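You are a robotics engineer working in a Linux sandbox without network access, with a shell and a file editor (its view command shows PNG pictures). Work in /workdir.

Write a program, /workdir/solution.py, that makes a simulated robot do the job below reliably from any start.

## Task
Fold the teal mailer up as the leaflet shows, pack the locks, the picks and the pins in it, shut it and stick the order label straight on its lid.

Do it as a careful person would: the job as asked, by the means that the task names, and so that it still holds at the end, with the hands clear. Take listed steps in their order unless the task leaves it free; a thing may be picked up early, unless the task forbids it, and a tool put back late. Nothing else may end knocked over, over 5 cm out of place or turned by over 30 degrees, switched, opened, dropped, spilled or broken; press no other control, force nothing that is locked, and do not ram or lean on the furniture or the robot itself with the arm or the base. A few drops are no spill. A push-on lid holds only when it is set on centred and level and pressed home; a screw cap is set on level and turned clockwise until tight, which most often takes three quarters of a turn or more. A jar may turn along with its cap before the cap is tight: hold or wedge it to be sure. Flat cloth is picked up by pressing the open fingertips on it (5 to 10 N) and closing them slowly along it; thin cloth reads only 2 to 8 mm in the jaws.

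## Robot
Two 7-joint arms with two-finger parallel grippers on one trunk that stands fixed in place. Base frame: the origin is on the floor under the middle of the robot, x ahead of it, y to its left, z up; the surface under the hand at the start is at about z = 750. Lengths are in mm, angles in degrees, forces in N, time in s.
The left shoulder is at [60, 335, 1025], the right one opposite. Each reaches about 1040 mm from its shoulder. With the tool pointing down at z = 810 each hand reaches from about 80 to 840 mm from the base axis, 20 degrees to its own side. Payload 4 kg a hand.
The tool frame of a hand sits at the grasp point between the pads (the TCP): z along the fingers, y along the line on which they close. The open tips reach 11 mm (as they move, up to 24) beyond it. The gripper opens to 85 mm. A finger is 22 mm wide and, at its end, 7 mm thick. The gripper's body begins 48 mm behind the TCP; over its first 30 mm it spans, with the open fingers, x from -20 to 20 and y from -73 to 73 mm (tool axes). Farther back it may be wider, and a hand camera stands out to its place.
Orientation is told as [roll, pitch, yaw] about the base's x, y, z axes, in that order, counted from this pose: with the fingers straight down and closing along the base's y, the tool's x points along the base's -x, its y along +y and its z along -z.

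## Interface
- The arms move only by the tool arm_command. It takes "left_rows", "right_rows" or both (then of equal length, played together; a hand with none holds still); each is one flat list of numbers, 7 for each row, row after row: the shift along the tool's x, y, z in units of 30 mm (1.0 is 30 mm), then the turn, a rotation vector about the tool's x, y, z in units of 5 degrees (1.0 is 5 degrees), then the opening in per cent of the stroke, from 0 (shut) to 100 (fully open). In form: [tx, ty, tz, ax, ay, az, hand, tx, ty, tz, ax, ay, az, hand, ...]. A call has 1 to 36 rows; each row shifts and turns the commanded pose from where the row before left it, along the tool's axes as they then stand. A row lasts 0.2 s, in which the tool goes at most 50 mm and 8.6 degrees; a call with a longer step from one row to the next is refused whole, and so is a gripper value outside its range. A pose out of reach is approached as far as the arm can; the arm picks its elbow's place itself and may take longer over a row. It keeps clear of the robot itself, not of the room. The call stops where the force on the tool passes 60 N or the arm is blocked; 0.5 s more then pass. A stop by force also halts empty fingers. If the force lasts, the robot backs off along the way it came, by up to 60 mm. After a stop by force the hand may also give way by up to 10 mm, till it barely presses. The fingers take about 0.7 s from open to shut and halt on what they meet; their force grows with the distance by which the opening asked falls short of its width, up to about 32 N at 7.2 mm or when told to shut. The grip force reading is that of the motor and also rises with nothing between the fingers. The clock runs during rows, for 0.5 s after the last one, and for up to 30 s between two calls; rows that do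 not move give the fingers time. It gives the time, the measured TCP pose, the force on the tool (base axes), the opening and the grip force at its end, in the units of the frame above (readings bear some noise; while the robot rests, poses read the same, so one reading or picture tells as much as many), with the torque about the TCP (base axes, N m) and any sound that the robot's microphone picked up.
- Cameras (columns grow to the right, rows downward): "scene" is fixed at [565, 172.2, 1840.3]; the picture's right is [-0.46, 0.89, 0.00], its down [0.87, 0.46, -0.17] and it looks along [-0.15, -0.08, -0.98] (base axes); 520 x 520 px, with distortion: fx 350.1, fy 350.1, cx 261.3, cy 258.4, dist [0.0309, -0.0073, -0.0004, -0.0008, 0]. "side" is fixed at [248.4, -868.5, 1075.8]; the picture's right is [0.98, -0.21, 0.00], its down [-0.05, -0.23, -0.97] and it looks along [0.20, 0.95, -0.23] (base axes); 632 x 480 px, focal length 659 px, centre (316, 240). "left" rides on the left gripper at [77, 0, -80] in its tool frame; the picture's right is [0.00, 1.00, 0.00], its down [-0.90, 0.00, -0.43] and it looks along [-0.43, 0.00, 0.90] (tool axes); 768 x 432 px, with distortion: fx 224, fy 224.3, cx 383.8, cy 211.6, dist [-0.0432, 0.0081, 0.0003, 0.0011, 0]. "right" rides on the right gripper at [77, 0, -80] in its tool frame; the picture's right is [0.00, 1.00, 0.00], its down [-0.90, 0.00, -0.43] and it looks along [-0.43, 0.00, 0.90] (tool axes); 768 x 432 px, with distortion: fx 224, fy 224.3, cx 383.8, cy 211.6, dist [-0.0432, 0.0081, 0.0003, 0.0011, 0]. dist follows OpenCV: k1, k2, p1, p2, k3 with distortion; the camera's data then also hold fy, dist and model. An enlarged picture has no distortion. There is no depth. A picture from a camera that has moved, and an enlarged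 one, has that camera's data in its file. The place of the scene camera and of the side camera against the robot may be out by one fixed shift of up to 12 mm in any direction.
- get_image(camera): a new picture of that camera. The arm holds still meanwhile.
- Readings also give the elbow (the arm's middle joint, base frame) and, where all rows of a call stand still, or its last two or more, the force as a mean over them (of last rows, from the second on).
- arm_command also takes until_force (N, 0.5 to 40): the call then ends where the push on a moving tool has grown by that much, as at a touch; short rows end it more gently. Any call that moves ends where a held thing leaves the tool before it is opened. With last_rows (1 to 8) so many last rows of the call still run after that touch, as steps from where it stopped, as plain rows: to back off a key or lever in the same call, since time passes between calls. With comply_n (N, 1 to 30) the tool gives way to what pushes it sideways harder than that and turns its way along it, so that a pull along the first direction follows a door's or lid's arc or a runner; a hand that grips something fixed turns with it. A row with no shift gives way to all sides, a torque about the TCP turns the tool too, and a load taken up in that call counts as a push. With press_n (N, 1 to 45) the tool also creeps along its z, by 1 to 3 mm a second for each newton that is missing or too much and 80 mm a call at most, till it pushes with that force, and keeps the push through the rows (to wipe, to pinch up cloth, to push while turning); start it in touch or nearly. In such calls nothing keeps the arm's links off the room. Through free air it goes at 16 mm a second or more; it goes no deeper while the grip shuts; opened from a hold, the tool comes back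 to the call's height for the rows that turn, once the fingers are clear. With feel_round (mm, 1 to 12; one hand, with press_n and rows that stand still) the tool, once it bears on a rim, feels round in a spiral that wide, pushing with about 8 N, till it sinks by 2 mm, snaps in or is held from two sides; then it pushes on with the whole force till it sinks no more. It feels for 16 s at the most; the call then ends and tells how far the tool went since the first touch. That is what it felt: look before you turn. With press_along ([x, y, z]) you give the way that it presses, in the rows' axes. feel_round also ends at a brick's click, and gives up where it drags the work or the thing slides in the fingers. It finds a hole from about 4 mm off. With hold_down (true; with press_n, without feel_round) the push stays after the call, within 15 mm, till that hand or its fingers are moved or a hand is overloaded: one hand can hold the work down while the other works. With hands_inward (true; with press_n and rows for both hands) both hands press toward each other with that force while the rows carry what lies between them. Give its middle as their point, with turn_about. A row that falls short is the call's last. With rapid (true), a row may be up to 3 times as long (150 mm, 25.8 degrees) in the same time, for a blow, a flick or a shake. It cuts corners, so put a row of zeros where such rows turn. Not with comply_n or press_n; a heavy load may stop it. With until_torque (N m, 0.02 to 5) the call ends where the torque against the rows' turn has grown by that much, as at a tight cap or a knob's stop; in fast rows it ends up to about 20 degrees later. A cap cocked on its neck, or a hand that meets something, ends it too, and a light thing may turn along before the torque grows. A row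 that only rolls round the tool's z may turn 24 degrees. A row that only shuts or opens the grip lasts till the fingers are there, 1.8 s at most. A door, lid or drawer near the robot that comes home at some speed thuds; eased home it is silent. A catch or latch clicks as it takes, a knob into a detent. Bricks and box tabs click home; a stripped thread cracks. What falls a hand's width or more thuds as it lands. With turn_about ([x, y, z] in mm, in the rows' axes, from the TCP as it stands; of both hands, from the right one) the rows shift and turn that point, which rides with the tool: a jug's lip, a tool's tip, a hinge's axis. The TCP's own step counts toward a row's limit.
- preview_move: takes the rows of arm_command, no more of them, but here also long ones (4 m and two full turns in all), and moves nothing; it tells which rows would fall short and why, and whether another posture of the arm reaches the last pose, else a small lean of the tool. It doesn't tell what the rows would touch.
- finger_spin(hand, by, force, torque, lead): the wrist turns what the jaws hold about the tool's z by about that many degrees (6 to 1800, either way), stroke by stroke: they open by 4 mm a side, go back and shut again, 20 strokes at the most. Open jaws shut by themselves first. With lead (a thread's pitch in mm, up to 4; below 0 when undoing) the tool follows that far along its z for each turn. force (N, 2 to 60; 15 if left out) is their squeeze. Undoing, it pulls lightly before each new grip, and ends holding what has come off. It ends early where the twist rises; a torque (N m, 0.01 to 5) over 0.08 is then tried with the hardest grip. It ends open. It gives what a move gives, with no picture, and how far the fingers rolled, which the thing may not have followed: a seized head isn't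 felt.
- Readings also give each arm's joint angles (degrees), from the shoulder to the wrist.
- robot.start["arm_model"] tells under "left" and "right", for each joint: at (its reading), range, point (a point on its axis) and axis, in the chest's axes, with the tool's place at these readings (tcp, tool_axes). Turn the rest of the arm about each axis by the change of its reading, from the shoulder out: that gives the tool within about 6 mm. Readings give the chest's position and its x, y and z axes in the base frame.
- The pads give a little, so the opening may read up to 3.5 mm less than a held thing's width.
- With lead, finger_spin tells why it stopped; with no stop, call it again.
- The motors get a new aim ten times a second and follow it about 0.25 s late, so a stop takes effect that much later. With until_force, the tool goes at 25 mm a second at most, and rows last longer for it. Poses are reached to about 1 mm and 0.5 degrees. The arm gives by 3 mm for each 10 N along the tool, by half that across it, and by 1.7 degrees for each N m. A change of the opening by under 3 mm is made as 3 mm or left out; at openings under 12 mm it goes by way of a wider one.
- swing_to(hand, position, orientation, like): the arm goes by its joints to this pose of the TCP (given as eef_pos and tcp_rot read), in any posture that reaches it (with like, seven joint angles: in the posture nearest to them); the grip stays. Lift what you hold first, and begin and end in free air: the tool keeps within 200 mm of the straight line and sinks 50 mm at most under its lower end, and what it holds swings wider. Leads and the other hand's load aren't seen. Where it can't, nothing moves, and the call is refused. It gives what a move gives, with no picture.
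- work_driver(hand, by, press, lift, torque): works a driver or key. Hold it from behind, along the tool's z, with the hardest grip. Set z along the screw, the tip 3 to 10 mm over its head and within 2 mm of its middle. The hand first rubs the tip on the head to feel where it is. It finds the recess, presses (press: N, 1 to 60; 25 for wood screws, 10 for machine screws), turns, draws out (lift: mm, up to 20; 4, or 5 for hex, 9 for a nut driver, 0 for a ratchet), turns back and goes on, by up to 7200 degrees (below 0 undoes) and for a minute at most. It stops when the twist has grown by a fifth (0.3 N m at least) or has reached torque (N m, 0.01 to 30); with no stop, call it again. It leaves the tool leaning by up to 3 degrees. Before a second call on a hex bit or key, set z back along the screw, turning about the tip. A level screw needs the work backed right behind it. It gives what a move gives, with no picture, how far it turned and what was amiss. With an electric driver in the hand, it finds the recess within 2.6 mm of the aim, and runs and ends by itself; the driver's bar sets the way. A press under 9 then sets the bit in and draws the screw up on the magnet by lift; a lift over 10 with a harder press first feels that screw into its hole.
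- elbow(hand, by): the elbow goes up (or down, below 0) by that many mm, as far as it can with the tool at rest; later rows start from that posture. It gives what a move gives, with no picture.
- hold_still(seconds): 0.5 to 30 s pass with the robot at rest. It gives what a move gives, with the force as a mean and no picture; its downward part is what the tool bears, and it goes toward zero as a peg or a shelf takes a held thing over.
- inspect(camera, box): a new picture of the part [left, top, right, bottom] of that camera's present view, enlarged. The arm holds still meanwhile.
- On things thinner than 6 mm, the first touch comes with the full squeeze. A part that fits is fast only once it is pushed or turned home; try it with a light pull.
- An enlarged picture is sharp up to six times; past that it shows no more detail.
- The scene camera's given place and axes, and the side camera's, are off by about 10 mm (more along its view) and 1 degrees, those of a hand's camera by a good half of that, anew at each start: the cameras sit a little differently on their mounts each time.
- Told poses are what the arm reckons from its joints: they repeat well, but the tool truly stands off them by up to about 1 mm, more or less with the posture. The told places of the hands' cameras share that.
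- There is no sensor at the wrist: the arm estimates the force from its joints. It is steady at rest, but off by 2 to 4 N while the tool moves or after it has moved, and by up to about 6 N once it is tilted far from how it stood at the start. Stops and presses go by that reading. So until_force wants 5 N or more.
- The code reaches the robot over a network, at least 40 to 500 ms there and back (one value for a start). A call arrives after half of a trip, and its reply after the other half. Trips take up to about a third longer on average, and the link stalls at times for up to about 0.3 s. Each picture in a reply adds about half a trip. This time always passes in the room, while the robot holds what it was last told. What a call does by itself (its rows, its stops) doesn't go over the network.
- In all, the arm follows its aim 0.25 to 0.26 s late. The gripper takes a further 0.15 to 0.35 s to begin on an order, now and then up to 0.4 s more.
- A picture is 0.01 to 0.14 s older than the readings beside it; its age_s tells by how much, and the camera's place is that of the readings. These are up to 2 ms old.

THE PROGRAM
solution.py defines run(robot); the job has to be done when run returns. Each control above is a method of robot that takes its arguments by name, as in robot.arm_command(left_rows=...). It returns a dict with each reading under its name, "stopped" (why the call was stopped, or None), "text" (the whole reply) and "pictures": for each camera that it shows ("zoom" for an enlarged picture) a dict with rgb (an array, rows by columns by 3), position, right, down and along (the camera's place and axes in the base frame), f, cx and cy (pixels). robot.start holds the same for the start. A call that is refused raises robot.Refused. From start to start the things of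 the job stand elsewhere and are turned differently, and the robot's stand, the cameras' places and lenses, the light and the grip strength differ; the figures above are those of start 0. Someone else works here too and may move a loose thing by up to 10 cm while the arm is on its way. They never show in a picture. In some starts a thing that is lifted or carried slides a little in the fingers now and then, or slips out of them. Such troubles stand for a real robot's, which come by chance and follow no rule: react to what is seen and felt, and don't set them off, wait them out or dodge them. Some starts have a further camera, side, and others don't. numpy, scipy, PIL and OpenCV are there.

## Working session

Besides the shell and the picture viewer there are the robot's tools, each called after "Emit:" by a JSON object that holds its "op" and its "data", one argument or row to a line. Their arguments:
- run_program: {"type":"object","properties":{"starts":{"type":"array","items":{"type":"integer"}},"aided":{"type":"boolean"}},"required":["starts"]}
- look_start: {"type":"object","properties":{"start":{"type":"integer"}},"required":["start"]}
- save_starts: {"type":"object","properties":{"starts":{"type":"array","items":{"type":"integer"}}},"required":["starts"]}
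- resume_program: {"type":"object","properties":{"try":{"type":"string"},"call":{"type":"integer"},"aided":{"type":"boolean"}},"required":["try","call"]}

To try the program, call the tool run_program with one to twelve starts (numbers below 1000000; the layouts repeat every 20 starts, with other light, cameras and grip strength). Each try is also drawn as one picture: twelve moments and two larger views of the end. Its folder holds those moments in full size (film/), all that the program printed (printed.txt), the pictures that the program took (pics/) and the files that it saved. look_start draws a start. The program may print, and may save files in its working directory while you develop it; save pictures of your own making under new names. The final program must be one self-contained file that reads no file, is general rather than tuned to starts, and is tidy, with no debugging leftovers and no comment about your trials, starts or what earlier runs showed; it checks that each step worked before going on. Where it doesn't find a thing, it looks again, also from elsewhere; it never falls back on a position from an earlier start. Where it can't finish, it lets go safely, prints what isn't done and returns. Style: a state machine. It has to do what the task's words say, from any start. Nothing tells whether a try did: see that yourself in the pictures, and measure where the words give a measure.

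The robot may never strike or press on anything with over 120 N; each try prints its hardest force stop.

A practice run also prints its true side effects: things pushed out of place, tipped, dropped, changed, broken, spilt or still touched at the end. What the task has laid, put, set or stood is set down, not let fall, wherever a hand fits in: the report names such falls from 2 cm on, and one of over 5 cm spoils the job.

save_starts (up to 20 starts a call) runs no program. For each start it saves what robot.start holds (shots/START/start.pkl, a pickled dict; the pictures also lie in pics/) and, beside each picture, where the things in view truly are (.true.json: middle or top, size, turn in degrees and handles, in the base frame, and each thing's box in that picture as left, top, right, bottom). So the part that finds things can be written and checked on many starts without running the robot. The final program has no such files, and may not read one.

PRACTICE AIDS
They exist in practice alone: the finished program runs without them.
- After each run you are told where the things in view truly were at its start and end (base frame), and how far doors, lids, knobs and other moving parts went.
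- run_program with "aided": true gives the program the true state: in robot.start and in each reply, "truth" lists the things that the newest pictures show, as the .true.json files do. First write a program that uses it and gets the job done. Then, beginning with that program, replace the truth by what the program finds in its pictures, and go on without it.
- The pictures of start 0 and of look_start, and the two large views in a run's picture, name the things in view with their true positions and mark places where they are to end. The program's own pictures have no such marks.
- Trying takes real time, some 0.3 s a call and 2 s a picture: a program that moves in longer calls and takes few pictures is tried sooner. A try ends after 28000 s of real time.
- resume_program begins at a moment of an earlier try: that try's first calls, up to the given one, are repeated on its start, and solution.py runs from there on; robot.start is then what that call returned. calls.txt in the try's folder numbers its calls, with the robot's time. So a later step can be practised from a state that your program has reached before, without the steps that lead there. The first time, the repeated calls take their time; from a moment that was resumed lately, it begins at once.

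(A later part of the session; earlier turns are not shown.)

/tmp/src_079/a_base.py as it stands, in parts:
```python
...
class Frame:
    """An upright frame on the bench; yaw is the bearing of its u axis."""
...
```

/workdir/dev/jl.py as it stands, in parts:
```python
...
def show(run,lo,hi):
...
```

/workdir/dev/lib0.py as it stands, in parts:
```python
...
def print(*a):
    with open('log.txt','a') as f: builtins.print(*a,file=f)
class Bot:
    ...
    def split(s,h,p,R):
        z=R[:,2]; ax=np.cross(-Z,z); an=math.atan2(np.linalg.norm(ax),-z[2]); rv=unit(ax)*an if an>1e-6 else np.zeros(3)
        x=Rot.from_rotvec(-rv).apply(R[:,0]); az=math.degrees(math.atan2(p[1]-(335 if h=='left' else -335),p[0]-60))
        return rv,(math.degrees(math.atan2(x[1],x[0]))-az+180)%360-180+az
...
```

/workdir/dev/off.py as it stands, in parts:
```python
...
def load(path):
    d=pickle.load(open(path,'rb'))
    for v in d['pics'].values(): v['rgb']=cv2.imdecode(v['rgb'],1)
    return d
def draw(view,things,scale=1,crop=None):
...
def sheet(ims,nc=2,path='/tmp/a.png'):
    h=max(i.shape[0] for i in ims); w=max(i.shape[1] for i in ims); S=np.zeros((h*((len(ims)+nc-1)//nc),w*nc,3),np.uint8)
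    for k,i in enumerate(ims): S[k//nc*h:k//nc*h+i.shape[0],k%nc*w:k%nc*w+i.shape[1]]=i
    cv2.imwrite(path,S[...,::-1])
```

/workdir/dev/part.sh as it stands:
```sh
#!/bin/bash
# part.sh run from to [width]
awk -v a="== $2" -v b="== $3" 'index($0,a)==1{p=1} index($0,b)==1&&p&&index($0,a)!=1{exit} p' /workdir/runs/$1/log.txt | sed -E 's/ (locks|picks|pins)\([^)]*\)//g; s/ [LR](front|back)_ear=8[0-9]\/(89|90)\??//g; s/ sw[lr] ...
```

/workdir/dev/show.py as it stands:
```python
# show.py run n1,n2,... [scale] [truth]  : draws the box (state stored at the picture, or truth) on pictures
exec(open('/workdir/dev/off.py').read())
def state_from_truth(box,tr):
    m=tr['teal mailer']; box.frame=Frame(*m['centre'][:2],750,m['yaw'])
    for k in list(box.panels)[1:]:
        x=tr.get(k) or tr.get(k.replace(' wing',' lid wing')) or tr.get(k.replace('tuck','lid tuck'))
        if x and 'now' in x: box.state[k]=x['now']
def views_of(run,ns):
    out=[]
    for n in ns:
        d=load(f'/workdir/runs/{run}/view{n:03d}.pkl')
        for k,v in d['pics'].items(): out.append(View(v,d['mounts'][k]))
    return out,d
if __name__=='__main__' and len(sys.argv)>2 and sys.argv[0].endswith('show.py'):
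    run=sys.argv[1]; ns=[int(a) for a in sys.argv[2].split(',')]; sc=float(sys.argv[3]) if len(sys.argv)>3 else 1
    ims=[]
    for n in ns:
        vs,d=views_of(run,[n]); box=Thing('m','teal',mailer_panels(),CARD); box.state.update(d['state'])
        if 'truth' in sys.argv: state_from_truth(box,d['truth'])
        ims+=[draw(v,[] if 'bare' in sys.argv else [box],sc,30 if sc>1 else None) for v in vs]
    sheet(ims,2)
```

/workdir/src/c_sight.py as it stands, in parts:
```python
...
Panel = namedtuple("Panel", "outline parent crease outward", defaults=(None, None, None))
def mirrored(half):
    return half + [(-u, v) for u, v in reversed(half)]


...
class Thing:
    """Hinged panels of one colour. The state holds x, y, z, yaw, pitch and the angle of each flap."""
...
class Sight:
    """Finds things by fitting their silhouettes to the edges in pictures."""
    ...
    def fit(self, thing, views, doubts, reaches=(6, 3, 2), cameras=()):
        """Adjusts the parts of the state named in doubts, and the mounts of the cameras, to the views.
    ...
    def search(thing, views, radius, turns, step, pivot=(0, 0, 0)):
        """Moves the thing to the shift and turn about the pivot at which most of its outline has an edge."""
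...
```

View /workdir/runs/080_start110/film.png

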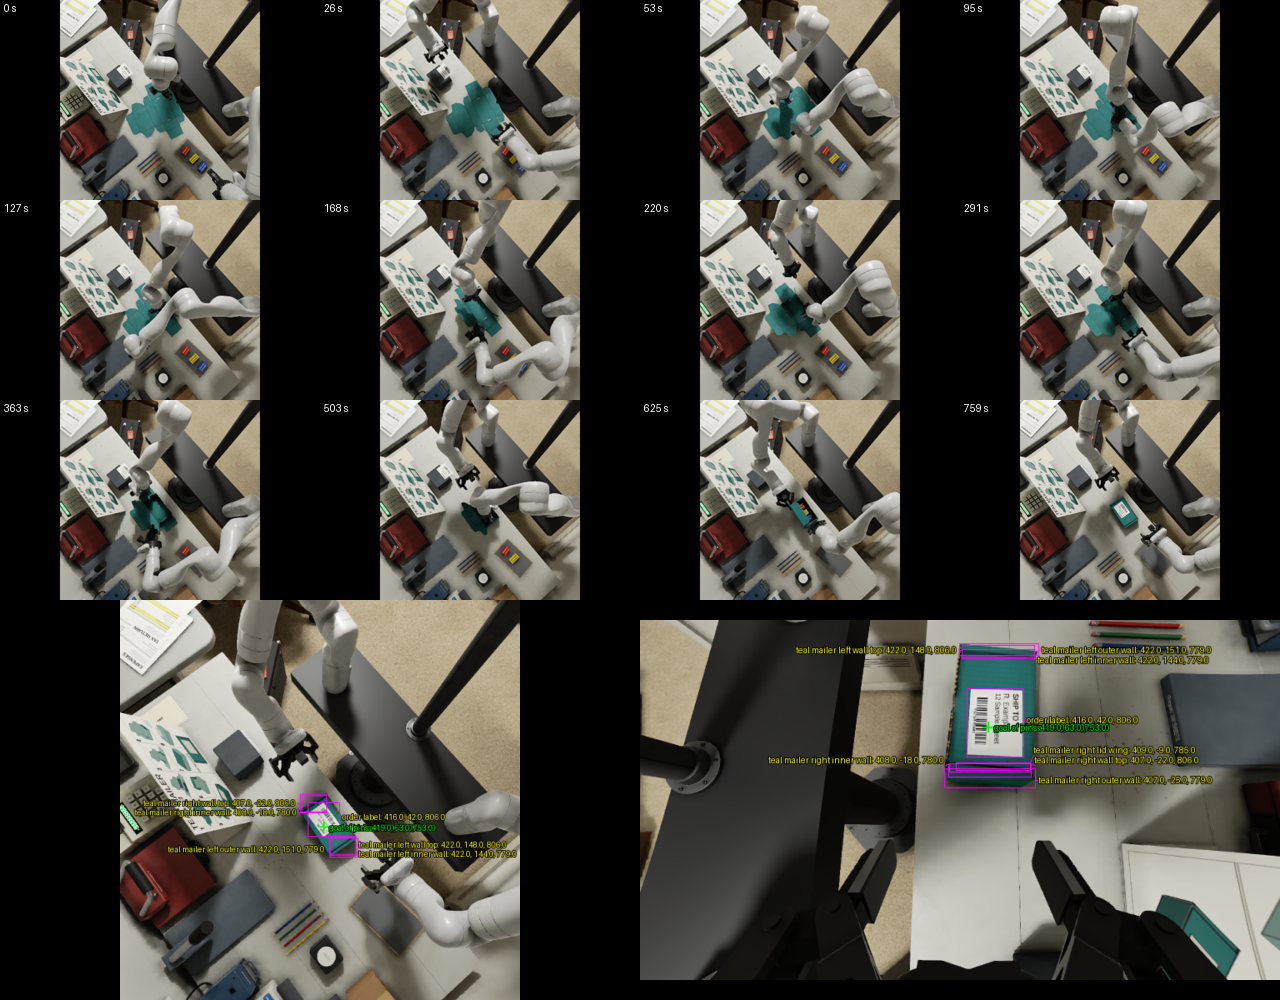

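```bash
cd /workdir; dev/part.sh 080_start115 "square the blank up" "fold the back wall" 250 | head -80; awk '$1>=20 && $1<=70' runs/080_start115/joints.txt | cut -d']' -f1 | head -50
```

```text
== square the blank up #20 t=36 try 0 real=66
#21 observe l[-170 8 150] r[146 -85 151] | 
  SEEN mailer 0.85 0.4s err(-1.0,0.1;-0.3)
#24 drag_to l[-111 30 21] q[175, -51, 134, 97, 45, 52, -76] r[110 31 20] | 
#25 drag_to elbow |  !left hand out of reach, approached as far as the arm can: row 1
#26 drag_to l[-112 29 2] F(-1 -0 10) q[176, -53, 134, 98, 48, 51, -79] r[111 28 2] F(0 -2 12) | 
#27 drag_to l[-112 37 2] F(-1 -3 10) q[173, -55, 130, 97, 52, 54, -63] r[102 -23 2] F(1 6 8) | box(-11,-16,2;-12)
#28 drag_to l[-110 30 31] q[172, -53, 127, 95, 49, 57, -61] r[111 31 29] | 
#29 observe elbow |  !left hand out of reach, approached as far as the arm can: row 1
#30 observe l[-165 -43 151] r[166 -37 150] |  !the left forearm leant on something, up to 6 N
#31 observe elbow |  !the left upper arm leant on something, up to 11 N
  SEEN mailer 0.83 0.4s err(-1.4,0.4;0.1)
#34 drag_to l[-110 30 20] q[175, -51, 134, 96, 44, 53, -62] r[110 30 19] | 
#35 drag_to elbow |  !left hand out of reach, approached as far as the arm can: row 1
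#36 drag_to l[-112 28 2] F(-1 -2 12) q[175, -53, 134, 97, 48, 51, -65] r[111 29 2] F(-0 -2 12) | 
#37 drag_to l[-112 29 2] F(-1 -3 12) q[174, -54, 133, 97, 48, 52, -61] r[111 18 2] F(0 5 11) | box(-3,-4,1;-2)
#38 drag_to l[-110 30 30] q[173, -52, 131, 95, 46, 56, -59] r[111 30 29] | 
#39 observe elbow |  !left hand out of reach, approached as far as the arm can: row 1
#40 observe l[-162 -38 150] r[162 -34 151] |  !the left forearm leant on something, up to 22 N !stopped in row 20 (left hand): the arm was blocked; the commanded pose is now the measured one
SETBACK stopped in row 20 (left hand): the arm was blocked; the commanded pose is now the measured one
#42 free_hands l[-162 -38 150] | 
#43 free_hands r[162 -34 150] | 
#45 observe l[-164 -42 150] r[164 -37 150] | 
  SEEN mailer 0.88 0.6s err(-1.4,-0.5;0.1) front=6/0?
== square the blank up #47 t=87 try 1 real=175
#48 observe l[-165 -37 150] r[163 -43 150] | 
  SEEN mailer 0.87 0.4s err(-1.5,-0.4;0.0) front=6/0?
== fold the front wall #50 t=90 try 0 real=181
#51 fold_front l[30 -5 25] q[169, -54, 140, 110, -29, 15, -75] r[21 -124 20] | 
#52 fold_front elbow |  !left hand out of reach, approached as far as the arm can: row 1
#53 fold_front l[28 -7 9] F(-1 -1 43) q[172, -54, 146, 110, -46, 16, -58] | 
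#54 sound r[22 -124 -6] | 
#55 lift_edge l[28 -7 9] F(-2 16 46) q[172, -54, 145, 110, -46, 15, -57] r[21 -117 -5] F(-1 -19 4) | 
#56 lift_edge l[28 -7 9] F(-2 16 46) q[172, -54, 145, 110, -46, 15, -57] r[21 -93 35] F(-1 -8 4) | front=58
#57 lift_edge l[28 -7 9] F(-0 -1 43) q[172, -54, 146, 110, -46, 17, -58] r[21 -128 3] | front=26
#58 fold_front l[-0 32 20] q[169, -54, 147, 104, -34, 24, -68] | 
#59 fold_front l[-0 32 9] F(2 4 32) q[168, -56, 146, 104, -33, 22, -67] | 
#60 fold_front r[21 -28 25] F(2 -12 16) | Lfront_ear=-28 Rfront_ear=-28 front=147
#61 fold_front wait | Lfront_ear=-52 Rfront_ear=-52 front=153
#62 fold_front r[22 -110 91] | Lfront_ear=-26 Rfront_ear=-26 front=89
#63 fold_front l[-101 32 149] | box(-2,-1,1;0)
#65 observe l[-167 -37 150] r[164 -42 150] | 
  SEEN mailer 0.89 0.4s err(-1.3,-0.1;0.0)
== crease the lid #68 t=139 try 0 real=298
#69 hold_floor r[-15 -1 19] | 
#71 hold_floor r[-13 -4 3] F(6 -5 31) | 
#72 crease_lid l[-106 203 110] q[175, -74, 92, 50, 77, 97, -62] |  !left hand out of reach, approached as far as the arm can: row 20 (row 20: joint 1 at its end (1 is at the shoulder); short by 9.0 mm and 4.0 degrees)
SETBACK a pose is out of reach
#74 free_hands l[-107 203 121] q[175, -72, 97, 49, 72, 95, -61] |  !left hand out of reach, approached as far as the arm can: row 2 (row 2: joint 1 at its end (1 is at the shoulder); short by 9.0 mm and 0.0 degrees)
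#75 let_go r[47 -13 116] | 
#76 observe elbow |  !left hand out of reach, approached as far as the arm can: row 1
#77 observe l[-108 203 142] q[176, -71, 96, 48, 72, 96, -61] r[47 -13 132] |  !left hand out of reach, approached as far as the arm can: row 1 (row 1: joint 1 at its end (1 is at the shoulder); short by 8.0 mm and 0.0 degrees)
#79 free_hands l[-108 203 142] q[176, -71, 96, 48, 72, 96, -61] | 
#80 free_hands r[59 -13 201] | 
#81 observe elbow |  !left hand out of reach, approached as far as the arm can: row 1
#82 observe l[-165 -37 148] r[164 -44 150] | 
#83 observe elbow |  !left hand out of reach, approached as far as the arm can: row 1 !the left forearm leant on something, up to 34 N !stopped (left hand): the arm was blocked; the commanded pose is now the measured one
#84 observe l[-165 -37 149] |  !the left forearm leant on something, up to 16 N
  SEEN mailer 0.91 0.6s err(-1.3,0.0;0.0)
== crease the lid #86 t=177 try 2 real=359
#87 hold_floor r[-16 -2 20] |  !the left forearm leant on something, up to 9 N
#88 hold_floor r[-15 -5 4] F(1 -3 31) |  !the left forearm leant on something, up to 5 N
#89 crease_lid elbow |  !left hand out of reach, approached as far as the arm can: row 1 !the left forearm leant on something, up to 30 N !stopped (left hand): the arm was blocked; the commanded pose is now the measured one
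#90 crease_lid l[-104 202 109] q[175, -74, 94, 50, 75, 96, -62] |  !left hand out of reach, approached as far as the arm can: row 20 (row 20: joint 1 at its end (1 is at the shoulder); short by 9.0 mm and 4.0 degrees)
SETBACK a pose is out of reach
#92 free_hands l[-105 201 118] q[175, -72, 96, 50, 73, 96, -62] |  !left hand out of reach, approached as far as the arm can: row 2 (row 2: joint 1 at its end (1 is at the shoulder); short by 9.0 mm and 0.0 degrees)
#93 let_go r[45 -11 135] | 
#94 observe elbow |  !left hand out of reach, approached as far as the arm can: row 1
#95 observe l[-107 203 142] q[175, -72, 95, 49, 73, 96, -62] r[45 -11 149] |  !left hand out of reach, approached as far as the arm can: row 1 (row 1: joint 1 at its end (1 is at the shoulder); short by 9.0 mm and 0.0 degrees)
#97 free_hands l[-107 203 142] q[175, -72, 95, 49, 73, 96, -62] | 
#98 free_hands r[45 -11 149] | 
time 203.5 real=415
21 observe arm [147, -33, 143, 111, -23, 45, 107
24 drag_to arm [175, -51, 134, 97, 45, 52, -76
25 drag_to elb [175, -51, 134, 97, 45, 52, -76
26 drag_to arm [176, -53, 134, 98, 48, 51, -79
27 drag_to arm [173, -55, 130, 97, 52, 54, -63
28 drag_to arm [172, -53, 127, 95, 49, 57, -61
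29 observe elb [175, -51, 133, 95, 44, 54, -58
30 observe arm [125, -68, 85, 116, 49, 55, 36
31 observe elb [160, -26, 164, 115, -38, 50, 123
34 drag_to arm [175, -51, 134, 96, 44, 53, -62
35 drag_to elb [175, -51, 135, 96, 44, 52, -62
36 drag_to arm [175, -53, 134, 97, 48, 51, -65
37 drag_to arm [174, -54, 133, 97, 48, 52, -61
38 drag_to arm [173, -52, 131, 95, 46, 56, -59
39 observe elb [175, -50, 134, 95, 44, 54, -57
40 observe arm [127, -65, 87, 115, 48, 54, 31
42 free_hands arm [127, -65, 87, 115, 48, 54, 31
43 free_hands arm [127, -65, 87, 115, 48, 54, 31
44 observe elb [157, -26, 158, 114, -33, 48, 112
45 observe arm [150, -28, 150, 116, -31, 46, 116
48 observe arm [147, -30, 145, 115, -27, 44, 112
51 fold_front arm [169, -54, 140, 110, -29, 15, -75
52 fold_front elb [174, -51, 149, 110, -49, 20, -58
53 fold_front arm [172, -54, 146, 110, -46, 16, -58
54 sound arm [172, -54, 146, 110, -46, 16, -58
55 lift_edge arm [172, -54, 145, 110, -46, 15, -57
56 lift_edge arm [172, -54, 145, 110, -46, 15, -57
57 lift_edge arm [172, -54, 146, 110, -46, 17, -58
58 fold_front arm [169, -54, 147, 104, -34, 24, -68
59 fold_front arm [168, -56, 146, 104, -33, 22, -67
60 fold_front arm [168, -56, 146, 104, -33, 22, -67
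62 fold_front arm [168, -56, 146, 104, -33, 22, -67
63 fold_front arm [152, -38, 141, 103, -24, 44, -77
64 observe elb [164, -34, 160, 102, -39, 51, -64
65 observe arm [126, -53, 101, 116, 26, 43, 59
66 observe elb [149, -29, 148, 115, -29, 46, 114
69 hold_floor arm [148, -29, 148, 115, -29, 46, 114
70 hold_floor elb [148, -29, 148, 115, -29, 46, 114
```

```bash
cd /workdir; awk '$1<=21' runs/080_start115/joints.txt; python3 - <<'E'
import glob,re,numpy as np
for f in sorted(glob.glob('/workdir/runs/0[78]*/joints.txt')):
    if not re.search('079|080|071',f): continue
    rows=[(l.split()[:2],eval('['+l[l.index('['):].replace('] [','],[')+']')) for l in open(f)]
    out=f.split('/')[-2]
    for h in (0,1):
        q=np.array([r[1][h] for r in rows]); low=sorted({r[0][1] for r in rows if r[1][h][1]<8})
        out+=f' | {"LR"[h]} q2min {q[:,1].min()} q1 {q[:,0].min()}..{q[:,0].max()} q6min {q[:,5].min()} {low if len(low)<6 else len(low)}'
    print(out)
E
```

```text
1 find_blank arm [136, -22, 112, 89, 20, 83, 29] [34, 21, 3, 76, -1, 83, 9]
2 find_blank arm [173, -39, 133, 71, 28, 81, -38] [28, 33, 14, 70, -8, 78, -14]
3 find_blank elb [173, -39, 133, 71, 28, 81, -37] [28, 33, 14, 70, -8, 78, -14]
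6 find_blank elb [173, -39, 133, 71, 28, 81, -37] [28, 33, 14, 70, -8, 78, -14]
7 find_blank arm [173, -43, 131, 86, 34, 66, -138] [43, 38, 35, 86, -23, 63, -94]
8 find_blank elb [175, -42, 136, 86, 31, 65, -135] [43, 38, 35, 86, -23, 63, -94]
11 find_blank elb [175, -42, 136, 86, 31, 65, -135] [43, 38, 35, 86, -23, 63, -94]
12 find_blank arm [137, -81, 82, 100, 61, 66, 35] [-21, 42, -32, 98, -20, 44, 100]
13 find_blank elb [163, -39, 160, 99, -31, 49, 112] [-20, 42, -32, 98, -20, 44, 100]
14 find_blank elb [163, -39, 160, 99, -31, 49, 112] [-9, 38, -14, 98, -36, 49, 113]
17 locate_label arm [163, -39, 160, 99, -31, 49, 112] [-10, 30, 1, 93, -12, 59, 107]
19 locate_label arm [163, -39, 160, 99, -31, 49, 112] [-43, 52, -7, 68, -29, 90, 135]
21 observe arm [147, -33, 143, 111, -23, 45, 107] [-12, 29, -14, 110, -39, 49, 117]
071_start13 | L q2min 14 q1 -38..48 q6min 27 [] | R q2min 17 q1 -43..63 q6min 27 []
071_start17 | L q2min 4 q1 -43..92 q6min -60 ['fold_ear'] | R q2min 6 q1 -62..78 q6min 8 ['find_blank', 'fold_ear', 'iron_side', 'let_go', 'pinch']
071_start18 | L q2min 11 q1 -28..71 q6min 5 [] | R q2min 8 q1 -61..70 q6min 12 []
071_start2 | L q2min 3 q1 -42..83 q6min 15 ['fold_ear', 'spot'] | R q2min 7 q1 -76..76 q6min -2 ['fold_ear']
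079_start100 | L q2min 6 q1 -50..74 q6min 14 ['fold_ear'] | R q2min 11 q1 -47..76 q6min 4 []
079_start101 | L q2min 10 q1 -22..74 q6min 14 [] | R q2min 10 q1 -65..63 q6min 12 []
079_start103 | L q2min 13 q1 -40..73 q6min 17 [] | R q2min 13 q1 -60..73 q6min 22 []
079_start105 | L q2min 10 q1 -41..42 q6min 21 [] | R q2min 16 q1 -38..72 q6min 17 []
079_start106 | L q2min 10 q1 -28..77 q6min -11 [] | R q2min 9 q1 -53..67 q6min 16 []
079_start107 | L q2min 9 q1 -24..88 q6min 8 [] | R q2min 5 q1 -62..73 q6min 10 ['fold_ear', 'let_go', 'pinch']
079_start108 | L q2min 6 q1 -56..69 q6min 11 ['fold_ear'] | R q2min 10 q1 -51..74 q6min -4 []
079_start18 | L q2min 11 q1 -28..74 q6min 13 [] | R q2min 8 q1 -60..64 q6min 12 []
080_start102 | L q2min 2 q1 -42..82 q6min -19 ['fold_ear', 'spot'] | R q2min 7 q1 -65..73 q6min 10 ['find_blank', 'fold_ear', 'let_go', 'pinch']
080_start105 | L q2min 10 q1 -45..56 q6min 21 [] | R q2min 15 q1 -42..74 q6min 16 []
080_start107 | L q2min 4 q1 -34..76 q6min -10 ['spot'] | R q2min 6 q1 -63..80 q6min 12 ['fold_ear']
080_start109 | L q2min 5 q1 -75..82 q6min 8 ['fold_ear'] | R q2min 7 q1 -52..79 q6min 18 ['fold_ear']
080_start110 | L q2min 13 q1 -36..66 q6min 18 [] | R q2min 13 q1 -51..76 q6min 12 []
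080_start111 | L q2min 14 q1 -38..66 q6min 19 [] | R q2min 13 q1 -52..68 q6min 16 []
080_start112 | L q2min 18 q1 -36..61 q6min 28 [] | R q2min 18 q1 -50..66 q6min 21 []
080_start113 | L q2min 14 q1 -43..66 q6min 25 [] | R q2min 17 q1 -50..64 q6min 25 []
080_start114 | L q2min 11 q1 -43..66 q6min 10 [] | R q2min 13 q1 -48..75 q6min 15 []
080_start115 | L q2min -92 q1 125..176 q6min 15 11 | R q2min 21 q1 -43..61 q6min 33 []
080_start116 | L q2min 17 q1 -31..78 q6min 14 [] | R q2min 15 q1 -63..73 q6min 17 []
080_start119 | L q2min 9 q1 -51..62 q6min 13 [] | R q2min 12 q1 -48..81 q6min 4 []
```

```bash
cd /workdir; dev/part.sh 080_start111 "find the label" "square" 200 | head -20;  dev/part.sh 080_start111 "fold the right front ear" "fold the left back ear" 220; dev/part.sh 080_start111 "roll the right side" "roll the left side" 200 | head -24; dev/part.sh 080_start105 "pack the locks" "pack the picks" 200 | head -24
```

```text
== find the label #13 t=25 try 0 real=43
#14 locate_label r[336 -116 151] | 
#16 locate_label r[456 -164 150] | 
  SEEN label 0.49 0.0s [ 1.1  0.1 -0.7] -0.1
SETBACK the label is not in sight
#19 free_hands l[-182 82 178] | 
#20 free_hands r[456 -164 152] | 
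== find the label #20 t=39 try 1 real=64
#21 locate_label r[336 -116 176] | 
#23 locate_label r[457 -164 176] | 
  SEEN label 0.51 0.0s [ 1.   0.  -0.5] -0.1
== fold the right front ear #90 t=212 try 0 real=510
#91 let_go l[-147 106 83] | box(3,-3,1;-1) lid=-33
#92 observe l[-165 -43 149] r[166 -36 148] | 
  SEEN mailer 0.86 0.6s err(0.7,0.5;-0.8) back=70/91? Rback_ear=84/98
#95 pinch l[-66 -56 109] | 
#96 pinch l[-47 -53 18] | back=70
#97 pinch l[-47 -52 18] op2.8 | box(1,-1,2;0) tilt2
#98 fold_ear r[156 -106 113] | box(1,-2,4;0) tilt5 front=95
#99 fold_ear r[115 -92 9] | 
#100 fold_ear r[77 -18 9] F(27 8 1) | Rfront_ear=96 box(-16,-3,3;1) tilt3
#102 fold_ear r[128 -22 65] | Rfront_ear=54 box(-3,-3,4;0) tilt3
#103 observe r[165 45 149] | front=92
  SEEN mailer 0.50 0.3s err(0.8,1.4;-0.5) lid=-25/-33? Rfront_ear=85/54 Rback_ear=84/97
== roll the right side #160 t=390 try 0 real=1027
#161 iron_side r[190 -12 53] | 
#162 iron_side r[97 -12 67] | Rfront_ear=88 Rinner=27 Router=86
#163 iron_side r[87 -12 60] F(0 1 38) | Rfront_ear=92 Rinner=42 Rtop=66
#164 iron_side wait | Rinner=39
#165 iron_side r[151 -11 118] | Rinner=25 Rtop=36
#166 roll_side r[196 -12 109] | 
#167 roll_side r[186 -11 59] | Rfront_ear=69 Router=45
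#168 roll_side r[83 -10 17] F(-0 1 7) op24.4/19N | Rback_ear=93 Rfront_ear=89 Rinner=112 Router=90 Rtop=46 box(5,-1,1;0) front=71 lid=-42
#169 lock_side r[83 -10 17] F(-3 1 6) op24.4/19N | 
#170 lock_side r[86 -10 10] F(2 2 24) op17.6/16N | Rinner=119 Rtop=51
#171 lock_side r[82 -10 12] F(-4 1 5) op38.8/2N | Rinner=107 Rtop=46 back=90
#172 lock_side r[86 -11 65] | Rfront_ear=66 Rinner=79 Router=40 Rtop=39
#173 lock_side r[83 -11 63] F(-3 -2 46) | Rfront_ear=72 Rinner=94 Router=44 Rtop=24
#174 lock_side r[86 -11 88] | Rfront_ear=65 Rinner=65 Router=40 Rtop=34
#175 let_go l[-144 108 86] F(-2 -4 -5) | box(2,-4,1;-1)
#176 observe l[-166 -42 149] r[165 -38 148] | 
  SEEN mailer 0.46 1.0s err(1.2,-0.2;-0.5) front=90/72? back=72/90? lid=-34/-41? Ltop=17/5 Linner=15/24 Rfront_ear=85/65 Rtop=90/34 Rinner=90/65
SETBACK the right wall did not lock
#180 free_hands l[-168 -39 148] | 
#181 free_hands r[164 -34 146] | 
#182 observe l[-166 -41 149] r[166 -38 148] | 
  SEEN mailer 0.85 1.0s err(0.9,0.2;-0.5) back=70/90? lid=-32/-41? Ltop=14/5 Linner=13/24 Rfront_ear=84/65 Rtop=44/34 Rinner=54/65
== roll the right side #184 t=439 try 1 real=1132
== pack the locks #204 t=563 try 0 real=1478
#205 spot l[-341 79 229] | 
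  SEEN locks 0.86 0.1s [-0.8 -2.2 -0.2] -0.8
#207 take l[-372 97 79] | 
#209 take l[-375 17 80] | 
  SEEN locks 0.94 0.1s [-0.2 -1.  -1.1] -0.8
#211 take l[-373 50 23] F(1 1 7) op54.8/2N |
SETBACK the fingers came down on top of the locks
#213 free_hands l[-373 51 99] | 
#214 free_hands r[164 -36 147] | 
#215 observe l[-165 -44 150] r[165 -36 149] | 
  SEEN mailer 0.72 0.3s err(0.5,-1.1;-0.7) Ltop=90/95 Linner=90/84
== pack the locks #217 t=587 try 1 real=1510
#218 spot l[-341 78 230] | 
  SEEN locks 0.83 0.1s [-0.4 -1.6 -0.1] 0.1
#220 take l[-390 121 80] | 
#222 take l[-394 40 80] | 
  SEEN locks 0.87 0.1s [ 0.3 -0.6 -0.9] -0.9
#224 take l[-393 73 23] F(-0 -1 7) op54.8/1N | 
SETBACK the fingers came down on top of the locks
#225 free_hands wait |
#226 free_hands l[-392 72 89] |
#227 free_hands r[165 -36 148] | 
#228 observe l[-165 -43 149] r[165 -36 149] | 
```

Emit:
{"op": "save_starts", "data": {
  "starts": [115,135,155,175,200,201,202,203,204,205,206,207,208,209,210,211,212,213,214,215]
}}

```text
shots/115: start.pkl, pics/000_scene.true.json, pics/000_right.true.json, pics/000_left.true.json, pics/000_side.true.json
shots/135: start.pkl, pics/000_scene.true.json, pics/000_right.true.json, pics/000_left.true.json, pics/000_side.true.json
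shots/155: start.pkl, pics/000_scene.true.json, pics/000_right.true.json, pics/000_left.true.json, pics/000_side.true.json
shots/175: start.pkl, pics/000_scene.true.json, pics/000_right.true.json, pics/000_left.true.json, pics/000_side.true.json
shots/200: start.pkl, pics/000_scene.true.json, pics/000_right.true.json, pics/000_left.true.json, pics/000_side.true.json
shots/201: start.pkl, pics/000_scene.true.json, pics/000_right.true.json, pics/000_left.true.json, pics/000_side.true.json
shots/202: start.pkl, pics/000_scene.true.json, pics/000_right.true.json, pics/000_left.true.json, pics/000_side.true.json
shots/203: start.pkl, pics/000_scene.true.json, pics/000_right.true.json, pics/000_left.true.json, pics/000_side.true.json
shots/204: start.pkl, pics/000_scene.true.json, pics/000_right.true.json, pics/000_left.true.json, pics/000_side.true.json
shots/205: start.pkl, pics/000_scene.true.json, pics/000_right.true.json, pics/000_left.true.json, pics/000_side.true.json
shots/206: start.pkl, pics/000_scene.true.json, pics/000_right.true.json, pics/000_left.true.json, pics/000_side.true.json
shots/207: start.pkl, pics/000_scene.true.json, pics/000_right.true.json, pics/000_left.true.json, pics/000_side.true.json
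shots/208: start.pkl, pics/000_scene.true.json, pics/000_right.true.json, pics/000_left.true.json, pics/000_side.true.json
shots/209: start.pkl, pics/000_scene.true.json, pics/000_right.true.json, pics/000_left.true.json, pics/000_side.true.json
shots/210: start.pkl, pics/000_scene.true.json, pics/000_right.true.json, pics/000_left.true.json, pics/000_side.true.json
shots/211: start.pkl, pics/000_scene.true.json, pics/000_right.true.json, pics/000_left.true.json, pics/000_side.true.json
shots/212: start.pkl, pics/000_scene.true.json, pics/000_right.true.json, pics/000_left.true.json, pics/000_side.true.json
shots/213: start.pkl, pics/000_scene.true.json, pics/000_right.true.json, pics/000_left.true.json, pics/000_side.true.json
shots/214: start.pkl, pics/000_scene.true.json, pics/000_right.true.json, pics/000_left.true.json, pics/000_side.true.json
shots/215: start.pkl, pics/000_scene.true.json, pics/000_right.true.json, pics/000_left.true.json, pics/000_side.true.json
```

```bash
cd /workdir; python3 - <<'E'
import pickle,glob,numpy as np
for f in sorted(glob.glob('shots/*/start.pkl'),key=lambda f:int(f.split('/')[1])):
    s=pickle.load(open(f,'rb')); print(f.split('/')[1],*[(np.round(s[h+'_eef_pos']).astype(int).tolist(),np.round(s[h+'_joint angles']).astype(int).tolist()) for h in('left','right')])
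E
head -8 runs/080_start115/log.txt | cut -c1-200
```

```text
0 ([447, 512, 1086], [4, 18, 41, 81, -12, 85, -143]) ([375, 30, 1094], [50, 23, 2, 69, -1, 88, 132])
1 ([500, 213, 1009], [-12, 27, -41, 85, 18, 74, 149]) ([508, -194, 989], [-14, 33, -51, 85, 26, 74, 141])
2 ([481, 253, 1004], [-8, 21, -26, 91, 9, 70, 161]) ([433, -155, 1063], [-6, 19, -44, 86, 13, 80, 142])
3 ([453, 300, 1081], [-45, 28, -78, 86, 28, 88, 148]) ([513, -180, 989], [-9, 32, -45, 83, 23, 74, 142])
4 ([507, 368, 1013], [19, 23, 36, 88, -14, 74, -162]) ([451, -90, 1078], [17, 22, -23, 75, 8, 85, 141])
5 ([400, 483, 1094], [-7, 8, 21, 89, -3, 83, -152]) ([376, -28, 1067], [40, 18, -5, 82, 2, 81, 135])
6 ([422, 183, 1080], [3, 12, -24, 87, 5, 81, 153]) ([526, -136, 1014], [1, 33, -38, 74, 20, 80, 142])
7 ([466, 279, 1093], [136, -42, 80, 84, 43, 101, 131]) ([443, -123, 1091], [7, 20, -31, 77, 10, 86, 143])
8 ([461, 425, 1075], [13, 15, 35, 86, -8, 82, -158]) ([376, 14, 1022], [47, 23, 0, 82, 0, 75, 133])
9 ([423, 463, 1067], [-2, 11, 23, 91, -4, 79, -155]) ([376, -5, 1053], [45, 20, -1, 80, 0, 80, 134])
10 ([423, 342, 1094], [120, -41, 73, 92, 40, 100, 136]) ([375, -23, 1095], [43, 18, -2, 76, 0, 86, 135])
11 ([493, 314, 1039], [-42, 39, -80, 85, 38, 88, 142]) ([454, -69, 1088], [24, 23, -16, 70, 6, 87, 142])
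12 ([489, 376, 1076], [16, 18, 31, 82, -9, 83, -165]) ([374, -24, 1071], [41, 18, -4, 80, 1, 82, 135])
13 ([444, 313, 1055], [-49, 30, -82, 91, 30, 84, 146]) ([458, -34, 988], [29, 29, -12, 80, 6, 72, 139])
14 ([477, 418, 1001], [28, 26, 59, 94, -23, 73, -145]) ([375, -20, 998], [43, 21, -2, 90, 1, 69, 135])
15 ([480, 398, 1066], [35, 25, 68, 86, -23, 85, -147]) ([529, -125, 997], [2, 35, -39, 75, 22, 78, 140])
16 ([519, 162, 992], [-4, 33, -41, 81, 21, 74, 142]) ([456, -296, 1079], [-44, 32, -83, 85, 32, 90, 143])
17 ([450, 304, 1041], [-22, 15, -33, 93, 8, 75, 168]) ([452, -85, 1096], [17, 22, -24, 71, 9, 88, 141])
18 ([512, 182, 1031], [-7, 29, -42, 78, 20, 80, 145]) ([513, -181, 987], [-9, 32, -45, 83, 23, 74, 142])
19 ([467, 590, 1016], [-16, 26, 26, 80, -12, 76, -137]) ([376, 20, 991], [48, 25, 0, 85, 0, 70, 132])
115 ([458, 291, 1034], [133, -47, 80, 95, 46, 94, 127]) ([452, -82, 1046], [17, 24, -23, 79, 9, 80, 140])
135 ([441, 316, 1092], [59, 20, 80, 89, -20, 88, -158]) ([374, -33, 1028], [38, 18, -8, 88, 2, 74, 134])
155 ([471, 414, 1072], [35, 24, 70, 86, -23, 86, -144]) ([534, -104, 994], [10, 34, -28, 72, 16, 77, 143])
175 ([554, 412, 1005], [26, 39, 66, 79, -35, 84, -141]) ([455, -65, 1078], [24, 24, -15, 72, 6, 86, 141])
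200 ([477, 581, 1023], [-9, 28, 36, 79, -16, 79, -135]) ([376, 22, 1078], [49, 22, 1, 73, 0, 85, 132])
201 ([505, 200, 991], [-15, 32, -50, 86, 25, 74, 142]) ([438, -142, 1072], [0, 19, -38, 83, 12, 82, 142])
202 ([478, 258, 1001], [-11, 21, -28, 92, 10, 70, 161]) ([454, -74, 1048], [22, 24, -18, 78, 7, 80, 141])
203 ([520, 349, 1018], [31, 28, 52, 85, -22, 78, -157]) ([530, -119, 987], [5, 35, -35, 75, 20, 76, 141])
204 ([471, 413, 1005], [28, 24, 57, 95, -20, 73, -147]) ([376, -23, 1033], [42, 19, -3, 86, 1, 75, 135])
205 ([512, 540, 1015], [0, 31, 43, 78, -21, 80, -138]) ([374, 41, 1004], [49, 26, -1, 80, 0, 74, 130])
206 ([467, 278, 1068], [136, -46, 80, 88, 45, 99, 128]) ([501, -211, 1028], [-19, 31, -56, 82, 26, 80, 142])
207 ([515, 416, 1067], [2, 21, 20, 77, -7, 83, -163]) ([455, -69, 1048], [22, 24, -18, 77, 7, 80, 140])
208 ([426, 518, 1097], [-4, 14, 31, 82, -7, 85, -145]) ([377, -3, 1084], [46, 20, 1, 75, 0, 85, 134])
209 ([463, 490, 1071], [2, 18, 34, 82, -10, 83, -148]) ([376, 1, 1010], [46, 22, 0, 86, 0, 72, 134])
210 ([536, 436, 996], [21, 35, 59, 82, -30, 79, -142]) ([376, -18, 1053], [43, 19, -3, 82, 1, 79, 135])
211 ([524, 283, 1036], [-33, 42, -76, 79, 40, 89, 140]) ([446, -115, 1088], [8, 21, -32, 77, 11, 86, 141])
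212 ([518, 456, 1046], [16, 29, 53, 78, -23, 84, -144]) ([458, -43, 995], [28, 28, -13, 80, 6, 73, 139])
213 ([491, 390, 1080], [32, 24, 61, 81, -20, 87, -152]) ([525, -141, 992], [-1, 34, -40, 78, 22, 76, 140])
214 ([526, 361, 1038], [28, 28, 52, 81, -22, 82, -156]) ([455, -70, 1039], [21, 24, -20, 78, 8, 79, 140])
215 ([430, 412, 1070], [38, 15, 66, 93, -14, 81, -151]) ([453, -80, 1075], [22, 22, -16, 74, 6, 84, 142])
== find the blank #0 t=0 try 0 real=0
#1 find_blank l[458 290 309] r[452 -82 309] swl=25 | box(507,7,1;-74)
#2 find_blank l[564 152 239] q[173, -39, 133, 71, 28, 81, -38] r[564 -149 240] | 
#3 find_blank swl=29 swr=8 elbow |  !left hand out of reach, approached as far as the arm can: row 1
#6 find_blank elbow |  !left hand out of reach, approached as far as the arm can: row 1
#7 find_blank l[534 132 140] q[173, -43, 131, 86, 34, 66, -138] r[534 -128 140] | 
#8 find_blank swr=21 elbow |  !left hand out of reach, approached as far as the arm can: row 1
#11 find_blank elbow |  !left hand out of reach, approached as far as the arm can: row 1
```

```bash
cd /workdir; for r in 080_start102 080_start109 079_start100 080_start110 080_start107; do n=$(grep -E '^#[0-9]+ iron_side l.*F\(.*Ltop' runs/$r/log.txt | head -1 | sed -E 's/^#([0-9]+).*/\1/'); echo $r; grep -E "^#($((n-1))|$n) " runs/$r/log.txt | cut -c1-170; awk -v n=$n '$1>=n-1&&$1<=n' runs/$r/joints.txt; done; echo; grep -h -B1 -A1 -E 'SETBACK the (left back|lid flap)' runs/080_start11[36]/log.txt | grep SEEN | cut -c1-200; echo; grep -hE '^#[0-9]+ take l\[[-0-9]+ [-0-9]+ (1|2)[0-9]\]' runs/080_start1{05,10,11,12,13}/log.txt | cut -c1-100; for r in runs/080*; do grep -hE '^#[0-9]+ fold_ear [lr]\[-?[4-7][0-9] ' $r/log.txt | sed -E 's/^#[0-9]+ fold_ear//; s/ sw.=[-0-9]+//g; s/_ear//g' | cut -c1-75 | tr '\n'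 ';'; echo; done
```

```text
080_start102
#202 iron_side l[-97 -12 67] | Lfront_ear=87 Louter=68 Ltop=52
#203 iron_side l[-85 -13 56] F(0 -2 33) swl=-11 | Linner=35 Louter=71 Ltop=78
202 iron_side arm [19, 30, -15, 123, -42, 28, 8] [50, 26, 23, 134, -26, 23, -6]
203 iron_side arm [71, 37, 20, 102, -8, 51, -47] [50, 26, 23, 134, -26, 23, -6]
080_start109
#209 iron_side l[-98 -12 67] | Lfront_ear=87 Louter=68 Ltop=51 !head pan, tilt: [13.4, 68.2]
#210 iron_side l[-86 -12 57] F(-1 -0 28) swl=-9 | Ltop=83 !head pan, tilt: [13.4, 68.2]
209 iron_side arm [-6, 27, -12, 129, -36, 36, 28] [59, 35, 14, 111, -14, 36, -35]
210 iron_side arm [55, 27, 20, 122, -2, 38, -35] [59, 35, 14, 111, -14, 36, -35]
079_start100
#172 iron_side l[-96 -12 69] | Lback_ear=89 Lfront_ear=89 Linner=32 Louter=84
#173 iron_side l[-83 -13 59] F(0 -0 5) | Linner=25 Ltop=79 box(2,-1,2;0) !stopped in row 16 (left hand): the force on the tool passed its limit at 60 N (the readings are 
172 iron_side arm [15, 29, 16, 123, -46, 48, 38] [67, 40, 32, 106, -30, 43, -17]
173 iron_side arm [59, 30, 36, 120, -19, 40, -13] [67, 40, 32, 106, -30, 43, -17]
080_start110
#181 iron_side l[-95 -13 67] | Lback_ear=89 Lfront_ear=89 Linner=26 Louter=86
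#182 iron_side l[-83 -12 56] F(1 2 29) swl=-19 | Linner=20 Ltop=98
181 iron_side arm [17, 34, 8, 110, -41, 49, 25] [53, 38, 26, 107, -25, 40, -15]
182 iron_side arm [60, 39, 32, 101, -14, 50, -22] [53, 38, 26, 107, -25, 40, -15]
080_start107
#191 iron_side l[-96 -12 69] | Lback_ear=89 Lfront_ear=89 Linner=33 Louter=86 Ltop=3
#192 iron_side l[-84 -11 56] F(1 2 23) swl=-16 | Linner=24 Ltop=98
191 iron_side arm [28, 30, -2, 120, -48, 35, 15] [47, 27, 20, 132, -22, 24, -10]
192 iron_side arm [73, 39, 28, 100, -13, 53, -40] [47, 27, 20, 132, -22, 24, -10]

  SEEN mailer 0.73 0.4s err(0.5,-0.0;0.3) lid=-29/-34? Lback_ear=68/89
  SEEN mailer 0.72 0.4s err(1.3,-1.1;-0.5) Lback_ear=69/89
  SEEN mailer 0.83 0.4s err(0.5,-1.3;0.4) lid=105/92? Ltop=90/94 Linner=90/85 Rwing=77/103
  SEEN mailer 0.86 0.4s err(-0.0,-1.7;0.2) lid=106/92? Ltop=90/94 Linner=90/85 Rwing=78/103

#211 take l[-373 50 23] F(1 1 7) op54.8/2N | locks(-392,71,17;177,t0)
#224 take l[-393 73 23] F(-0 -1 7) op54.8/1N | 
#237 take l[-393 72 23] F(-2 0 7) op54.8/1N | 
#250 take l[-391 71 22] | 
#251 take l[-391 71 18] op35.6/8N | 
#264 take l[-360 186 17] | 
#265 take l[-360 186 14] op38.0/18N | 
#280 take l[-367 118 19] | 
#281 take l[-367 118 17] op31.7/7N | 
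#213 take l[-416 12 20] | 
#214 take l[-416 12 17] op35.9/8N | 
#227 take l[-279 37 18] | 
#228 take l[-278 37 15] op38.0/20N | 
#242 take l[-347 24 17] | 
#243 take l[-347 24 15] op31.5/8N | 
#287 take l[-297 144 20] | 
#288 take l[-297 144 17] op36.0/5N | 
#302 take l[-394 41 17] | 
#303 take l[-394 41 14] op38.0/5N | 
#318 take l[-346 92 18] | 
#319 take l[-346 92 16] op31.6/4N | 
#206 take l[-345 121 20] | 
#207 take l[-345 121 18] op36.0/4N | 
#220 take l[-268 4 18] | 
#221 take l[-268 4 15] op38.0/4N | 
#235 take l[-306 63 18] | 
#236 take l[-306 63 16] op31.7/4N | 
#227 take l[-294 90 20] | 
#228 take l[-294 89 17] op35.6/11N | 
#241 take l[-431 121 18] | 
#242 take l[-431 121 15] op38.1/18N | 
#255 take l[-362 104 17] | 
#256 take l[-362 104 15] op31.6/7N | 
 r[61 27 12] F(6 -1 1) q[8, 44, 20, 137, -85, 54, 166] | Rback=157 back=89 ; r[62 -26 11] F(10 7 10) q[15, 30, 0, 143, -85, 19, -22] | Rfront=145 box(-; l[-56 32 19] | Lback=152 back=69; l[-60 -26 12] F(-9 4 6) | Lfront=145 box(4,-4,2;1);
 r[62 26 11] F(5 -4 -1) | Rback=164 back=90 box(-3,-4,2;-2) lid=-55; r[61 -25 10] F(5 5 2) | Rfront=146 box(-1,-4,3;-1) tilt4 front=95; l[-57 35 19] | Lback=155 back=70; l[-61 -26 10] F(-8 5 2) | Lfront=147 box(2,-4,3;1) tilt3;
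 r[62 27 12] F(7 -4 -2) | Rback=156 back=89 lid=-53; r[62 -26 11] F(8 6 8) q[12, 31, -4, 141, -83, 17, -25] | Rfront=145 box(-2; l[-57 35 21] q[-11, 58, -52, 123, -76, -4, 136] | Lback=151; l[-61 -24 13] F(-12 6 7) | Lfront=147 box(0,-3,2;1);
 r[63 27 12] F(9 -2 -2) | Rback=158 back=91 lid=-56 !head pan, tilt: [13.4,; r[62 -25 12] F(9 3 4) | Rfront=145 box(0,-3,1;-1) !head pan, tilt: [13.4, ; l[-58 35 18] | Lback=153 !head pan, tilt: [13.4, 68.2]; l[-65 -25 10] F(-15 9 12) | Lfront=142 box(4,-4,2;1) !head pan, tilt: [13.;
 r[61 29 14] | Rback=153; r[63 -23 11] F(7 7 4) | Rfront=143 back=67 box(-2,-1,2;-2); l[-57 37 21] | Lback=153 box(3,0,2;0); l[-62 -24 12] F(-7 5 6) | Lfront=145 box(0,-2,2;1);
 r[62 26 11] F(7 -4 -1) | Rback=170 Rwing=3 back=91 box(-3,-5,2;-2) lid=-56; r[77 -18 9] F(27 8 1) | Rfront=96 box(-16,-3,3;1) tilt3; l[-59 36 20] | Lback=152 back=67; l[-63 -25 11] F(-5 3 1) | Lfront=145 box(0,-3,3;1) tilt3;
 r[63 27 11] F(7 -4 -2) | Rback=161 back=91 lid=-56; r[62 -23 12] F(9 4 6) | Rfront=145 box(-2,-1,1;-1); l[-57 36 19] | Lback=156 back=68; l[-62 -23 12] F(-8 4 5) | Lfront=144 box(2,-3,2;1);
 r[62 29 12] F(7 -3 -1) | Rback=153 lid=-50; r[63 -23 12] F(8 5 3) | Rfront=144 back=68 box(-2,-2,2;-1); l[-58 37 20] | Lback=156; l[-58 39 22] | Lback=156; l[-61 -23 12] F(-8 5 5) | Lfront=144 box(1,-3,2;1);
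 r[63 27 12] F(6 -2 -4) | Rback=158 back=91 lid=-55; r[61 -24 12] F(5 1 1) | Rfront=146 box(-1,-2,2;-1); l[-58 37 20] | Lback=152; l[-63 -23 12] F(-7 6 5) | Lfront=144 box(2,-2,2;1);

 r[62 28 13] F(5 -3 -2) | Rback=154 back=90 lid=-54; r[62 -23 12] F(7 3 3) | Rfront=145 box(-2,-2,2;-2); l[-58 37 20] | Lback=156 back=65; l[-58 40 20] | Lback=157 back=62; l[-61 -22 11] F(-7 4 5) | Lfront=144 box(2,-3,1;1);
 r[62 30 14] F(5 -3 2) | Rback=154; r[63 -23 11] F(9 2 6) | Rfront=144; l[-59 38 20] | Lback=154 box(2,1,1;0); l[-63 -23 11] F(-7 5 6) | Lfront=143 box(1,-3,2;1);
```

```bash
cd /workdir; ls runs/080_start105/view2[0-1]*; awk '$1>=209&&$1<=212' runs/080_start105/joints.txt; cat > /tmp/t8.py <<'E'
exec(open('/workdir/dev/show.py').read().split("if __name__")[0])
vs,d=views_of('080_start105',[208,210]); 
ims=[v.rgb.clip(0,255).astype(np.uint8) for v in vs]
vs,d=views_of('080_start111',[15,17]); l=Thing("label", "bright", {"face": Panel(mirrored([(45, -33), (45, 33)]))}, spacing=4); x=d['truth']['order label']; l.frame=Frame(*x['centre'],x['yaw'])
print(Sight(None).fit(l,vs,{"x": 5, "y": 5, "z": 0.5, "yaw": 4}))
ims+=[draw(v,[l],2.5,25) for v in vs]
sheet(ims,2)
E
python3 /tmp/t8.py; grep -h 'SEEN label' runs/080*/log.txt | awk '{print $3}' | tr '\n' ' '
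```

```text
runs/080_start105/view203.pkl
runs/080_start105/view204.pkl
runs/080_start105/view206.pkl
runs/080_start105/view208.pkl
runs/080_start105/view210.pkl
runs/080_start105/view216.pkl
runs/080_start105/view217.pkl
runs/080_start105/view219.pkl
209 take arm [-14, 31, 12, 108, -9, 42, 124] [7, 23, -12, 122, -53, 37, 115]
211 take arm [-13, 39, 11, 105, -11, 37, 124] [7, 23, -12, 122, -53, 37, 115]
0.49264705882352944
0.58 0.60 0.84 1.00 1.00 0.65 0.54 0.75 0.75 1.00 1.00 0.58 0.59 0.79 1.00 1.00 0.59 0.60 0.81 1.00 1.00 0.67 0.65 0.85 1.00 1.00 0.49 0.51 0.51 0.79 1.00 1.00 0.55 0.54 0.75 1.00 1.00 0.54 0.54 0.79 1.00 1.00 0.68 0.69 0.79 0.81 1.00 1.00 0.53 0.50 0.60 0.71 1.00 1.00 0.60 0.62 0.68 1.00 1.00 
```

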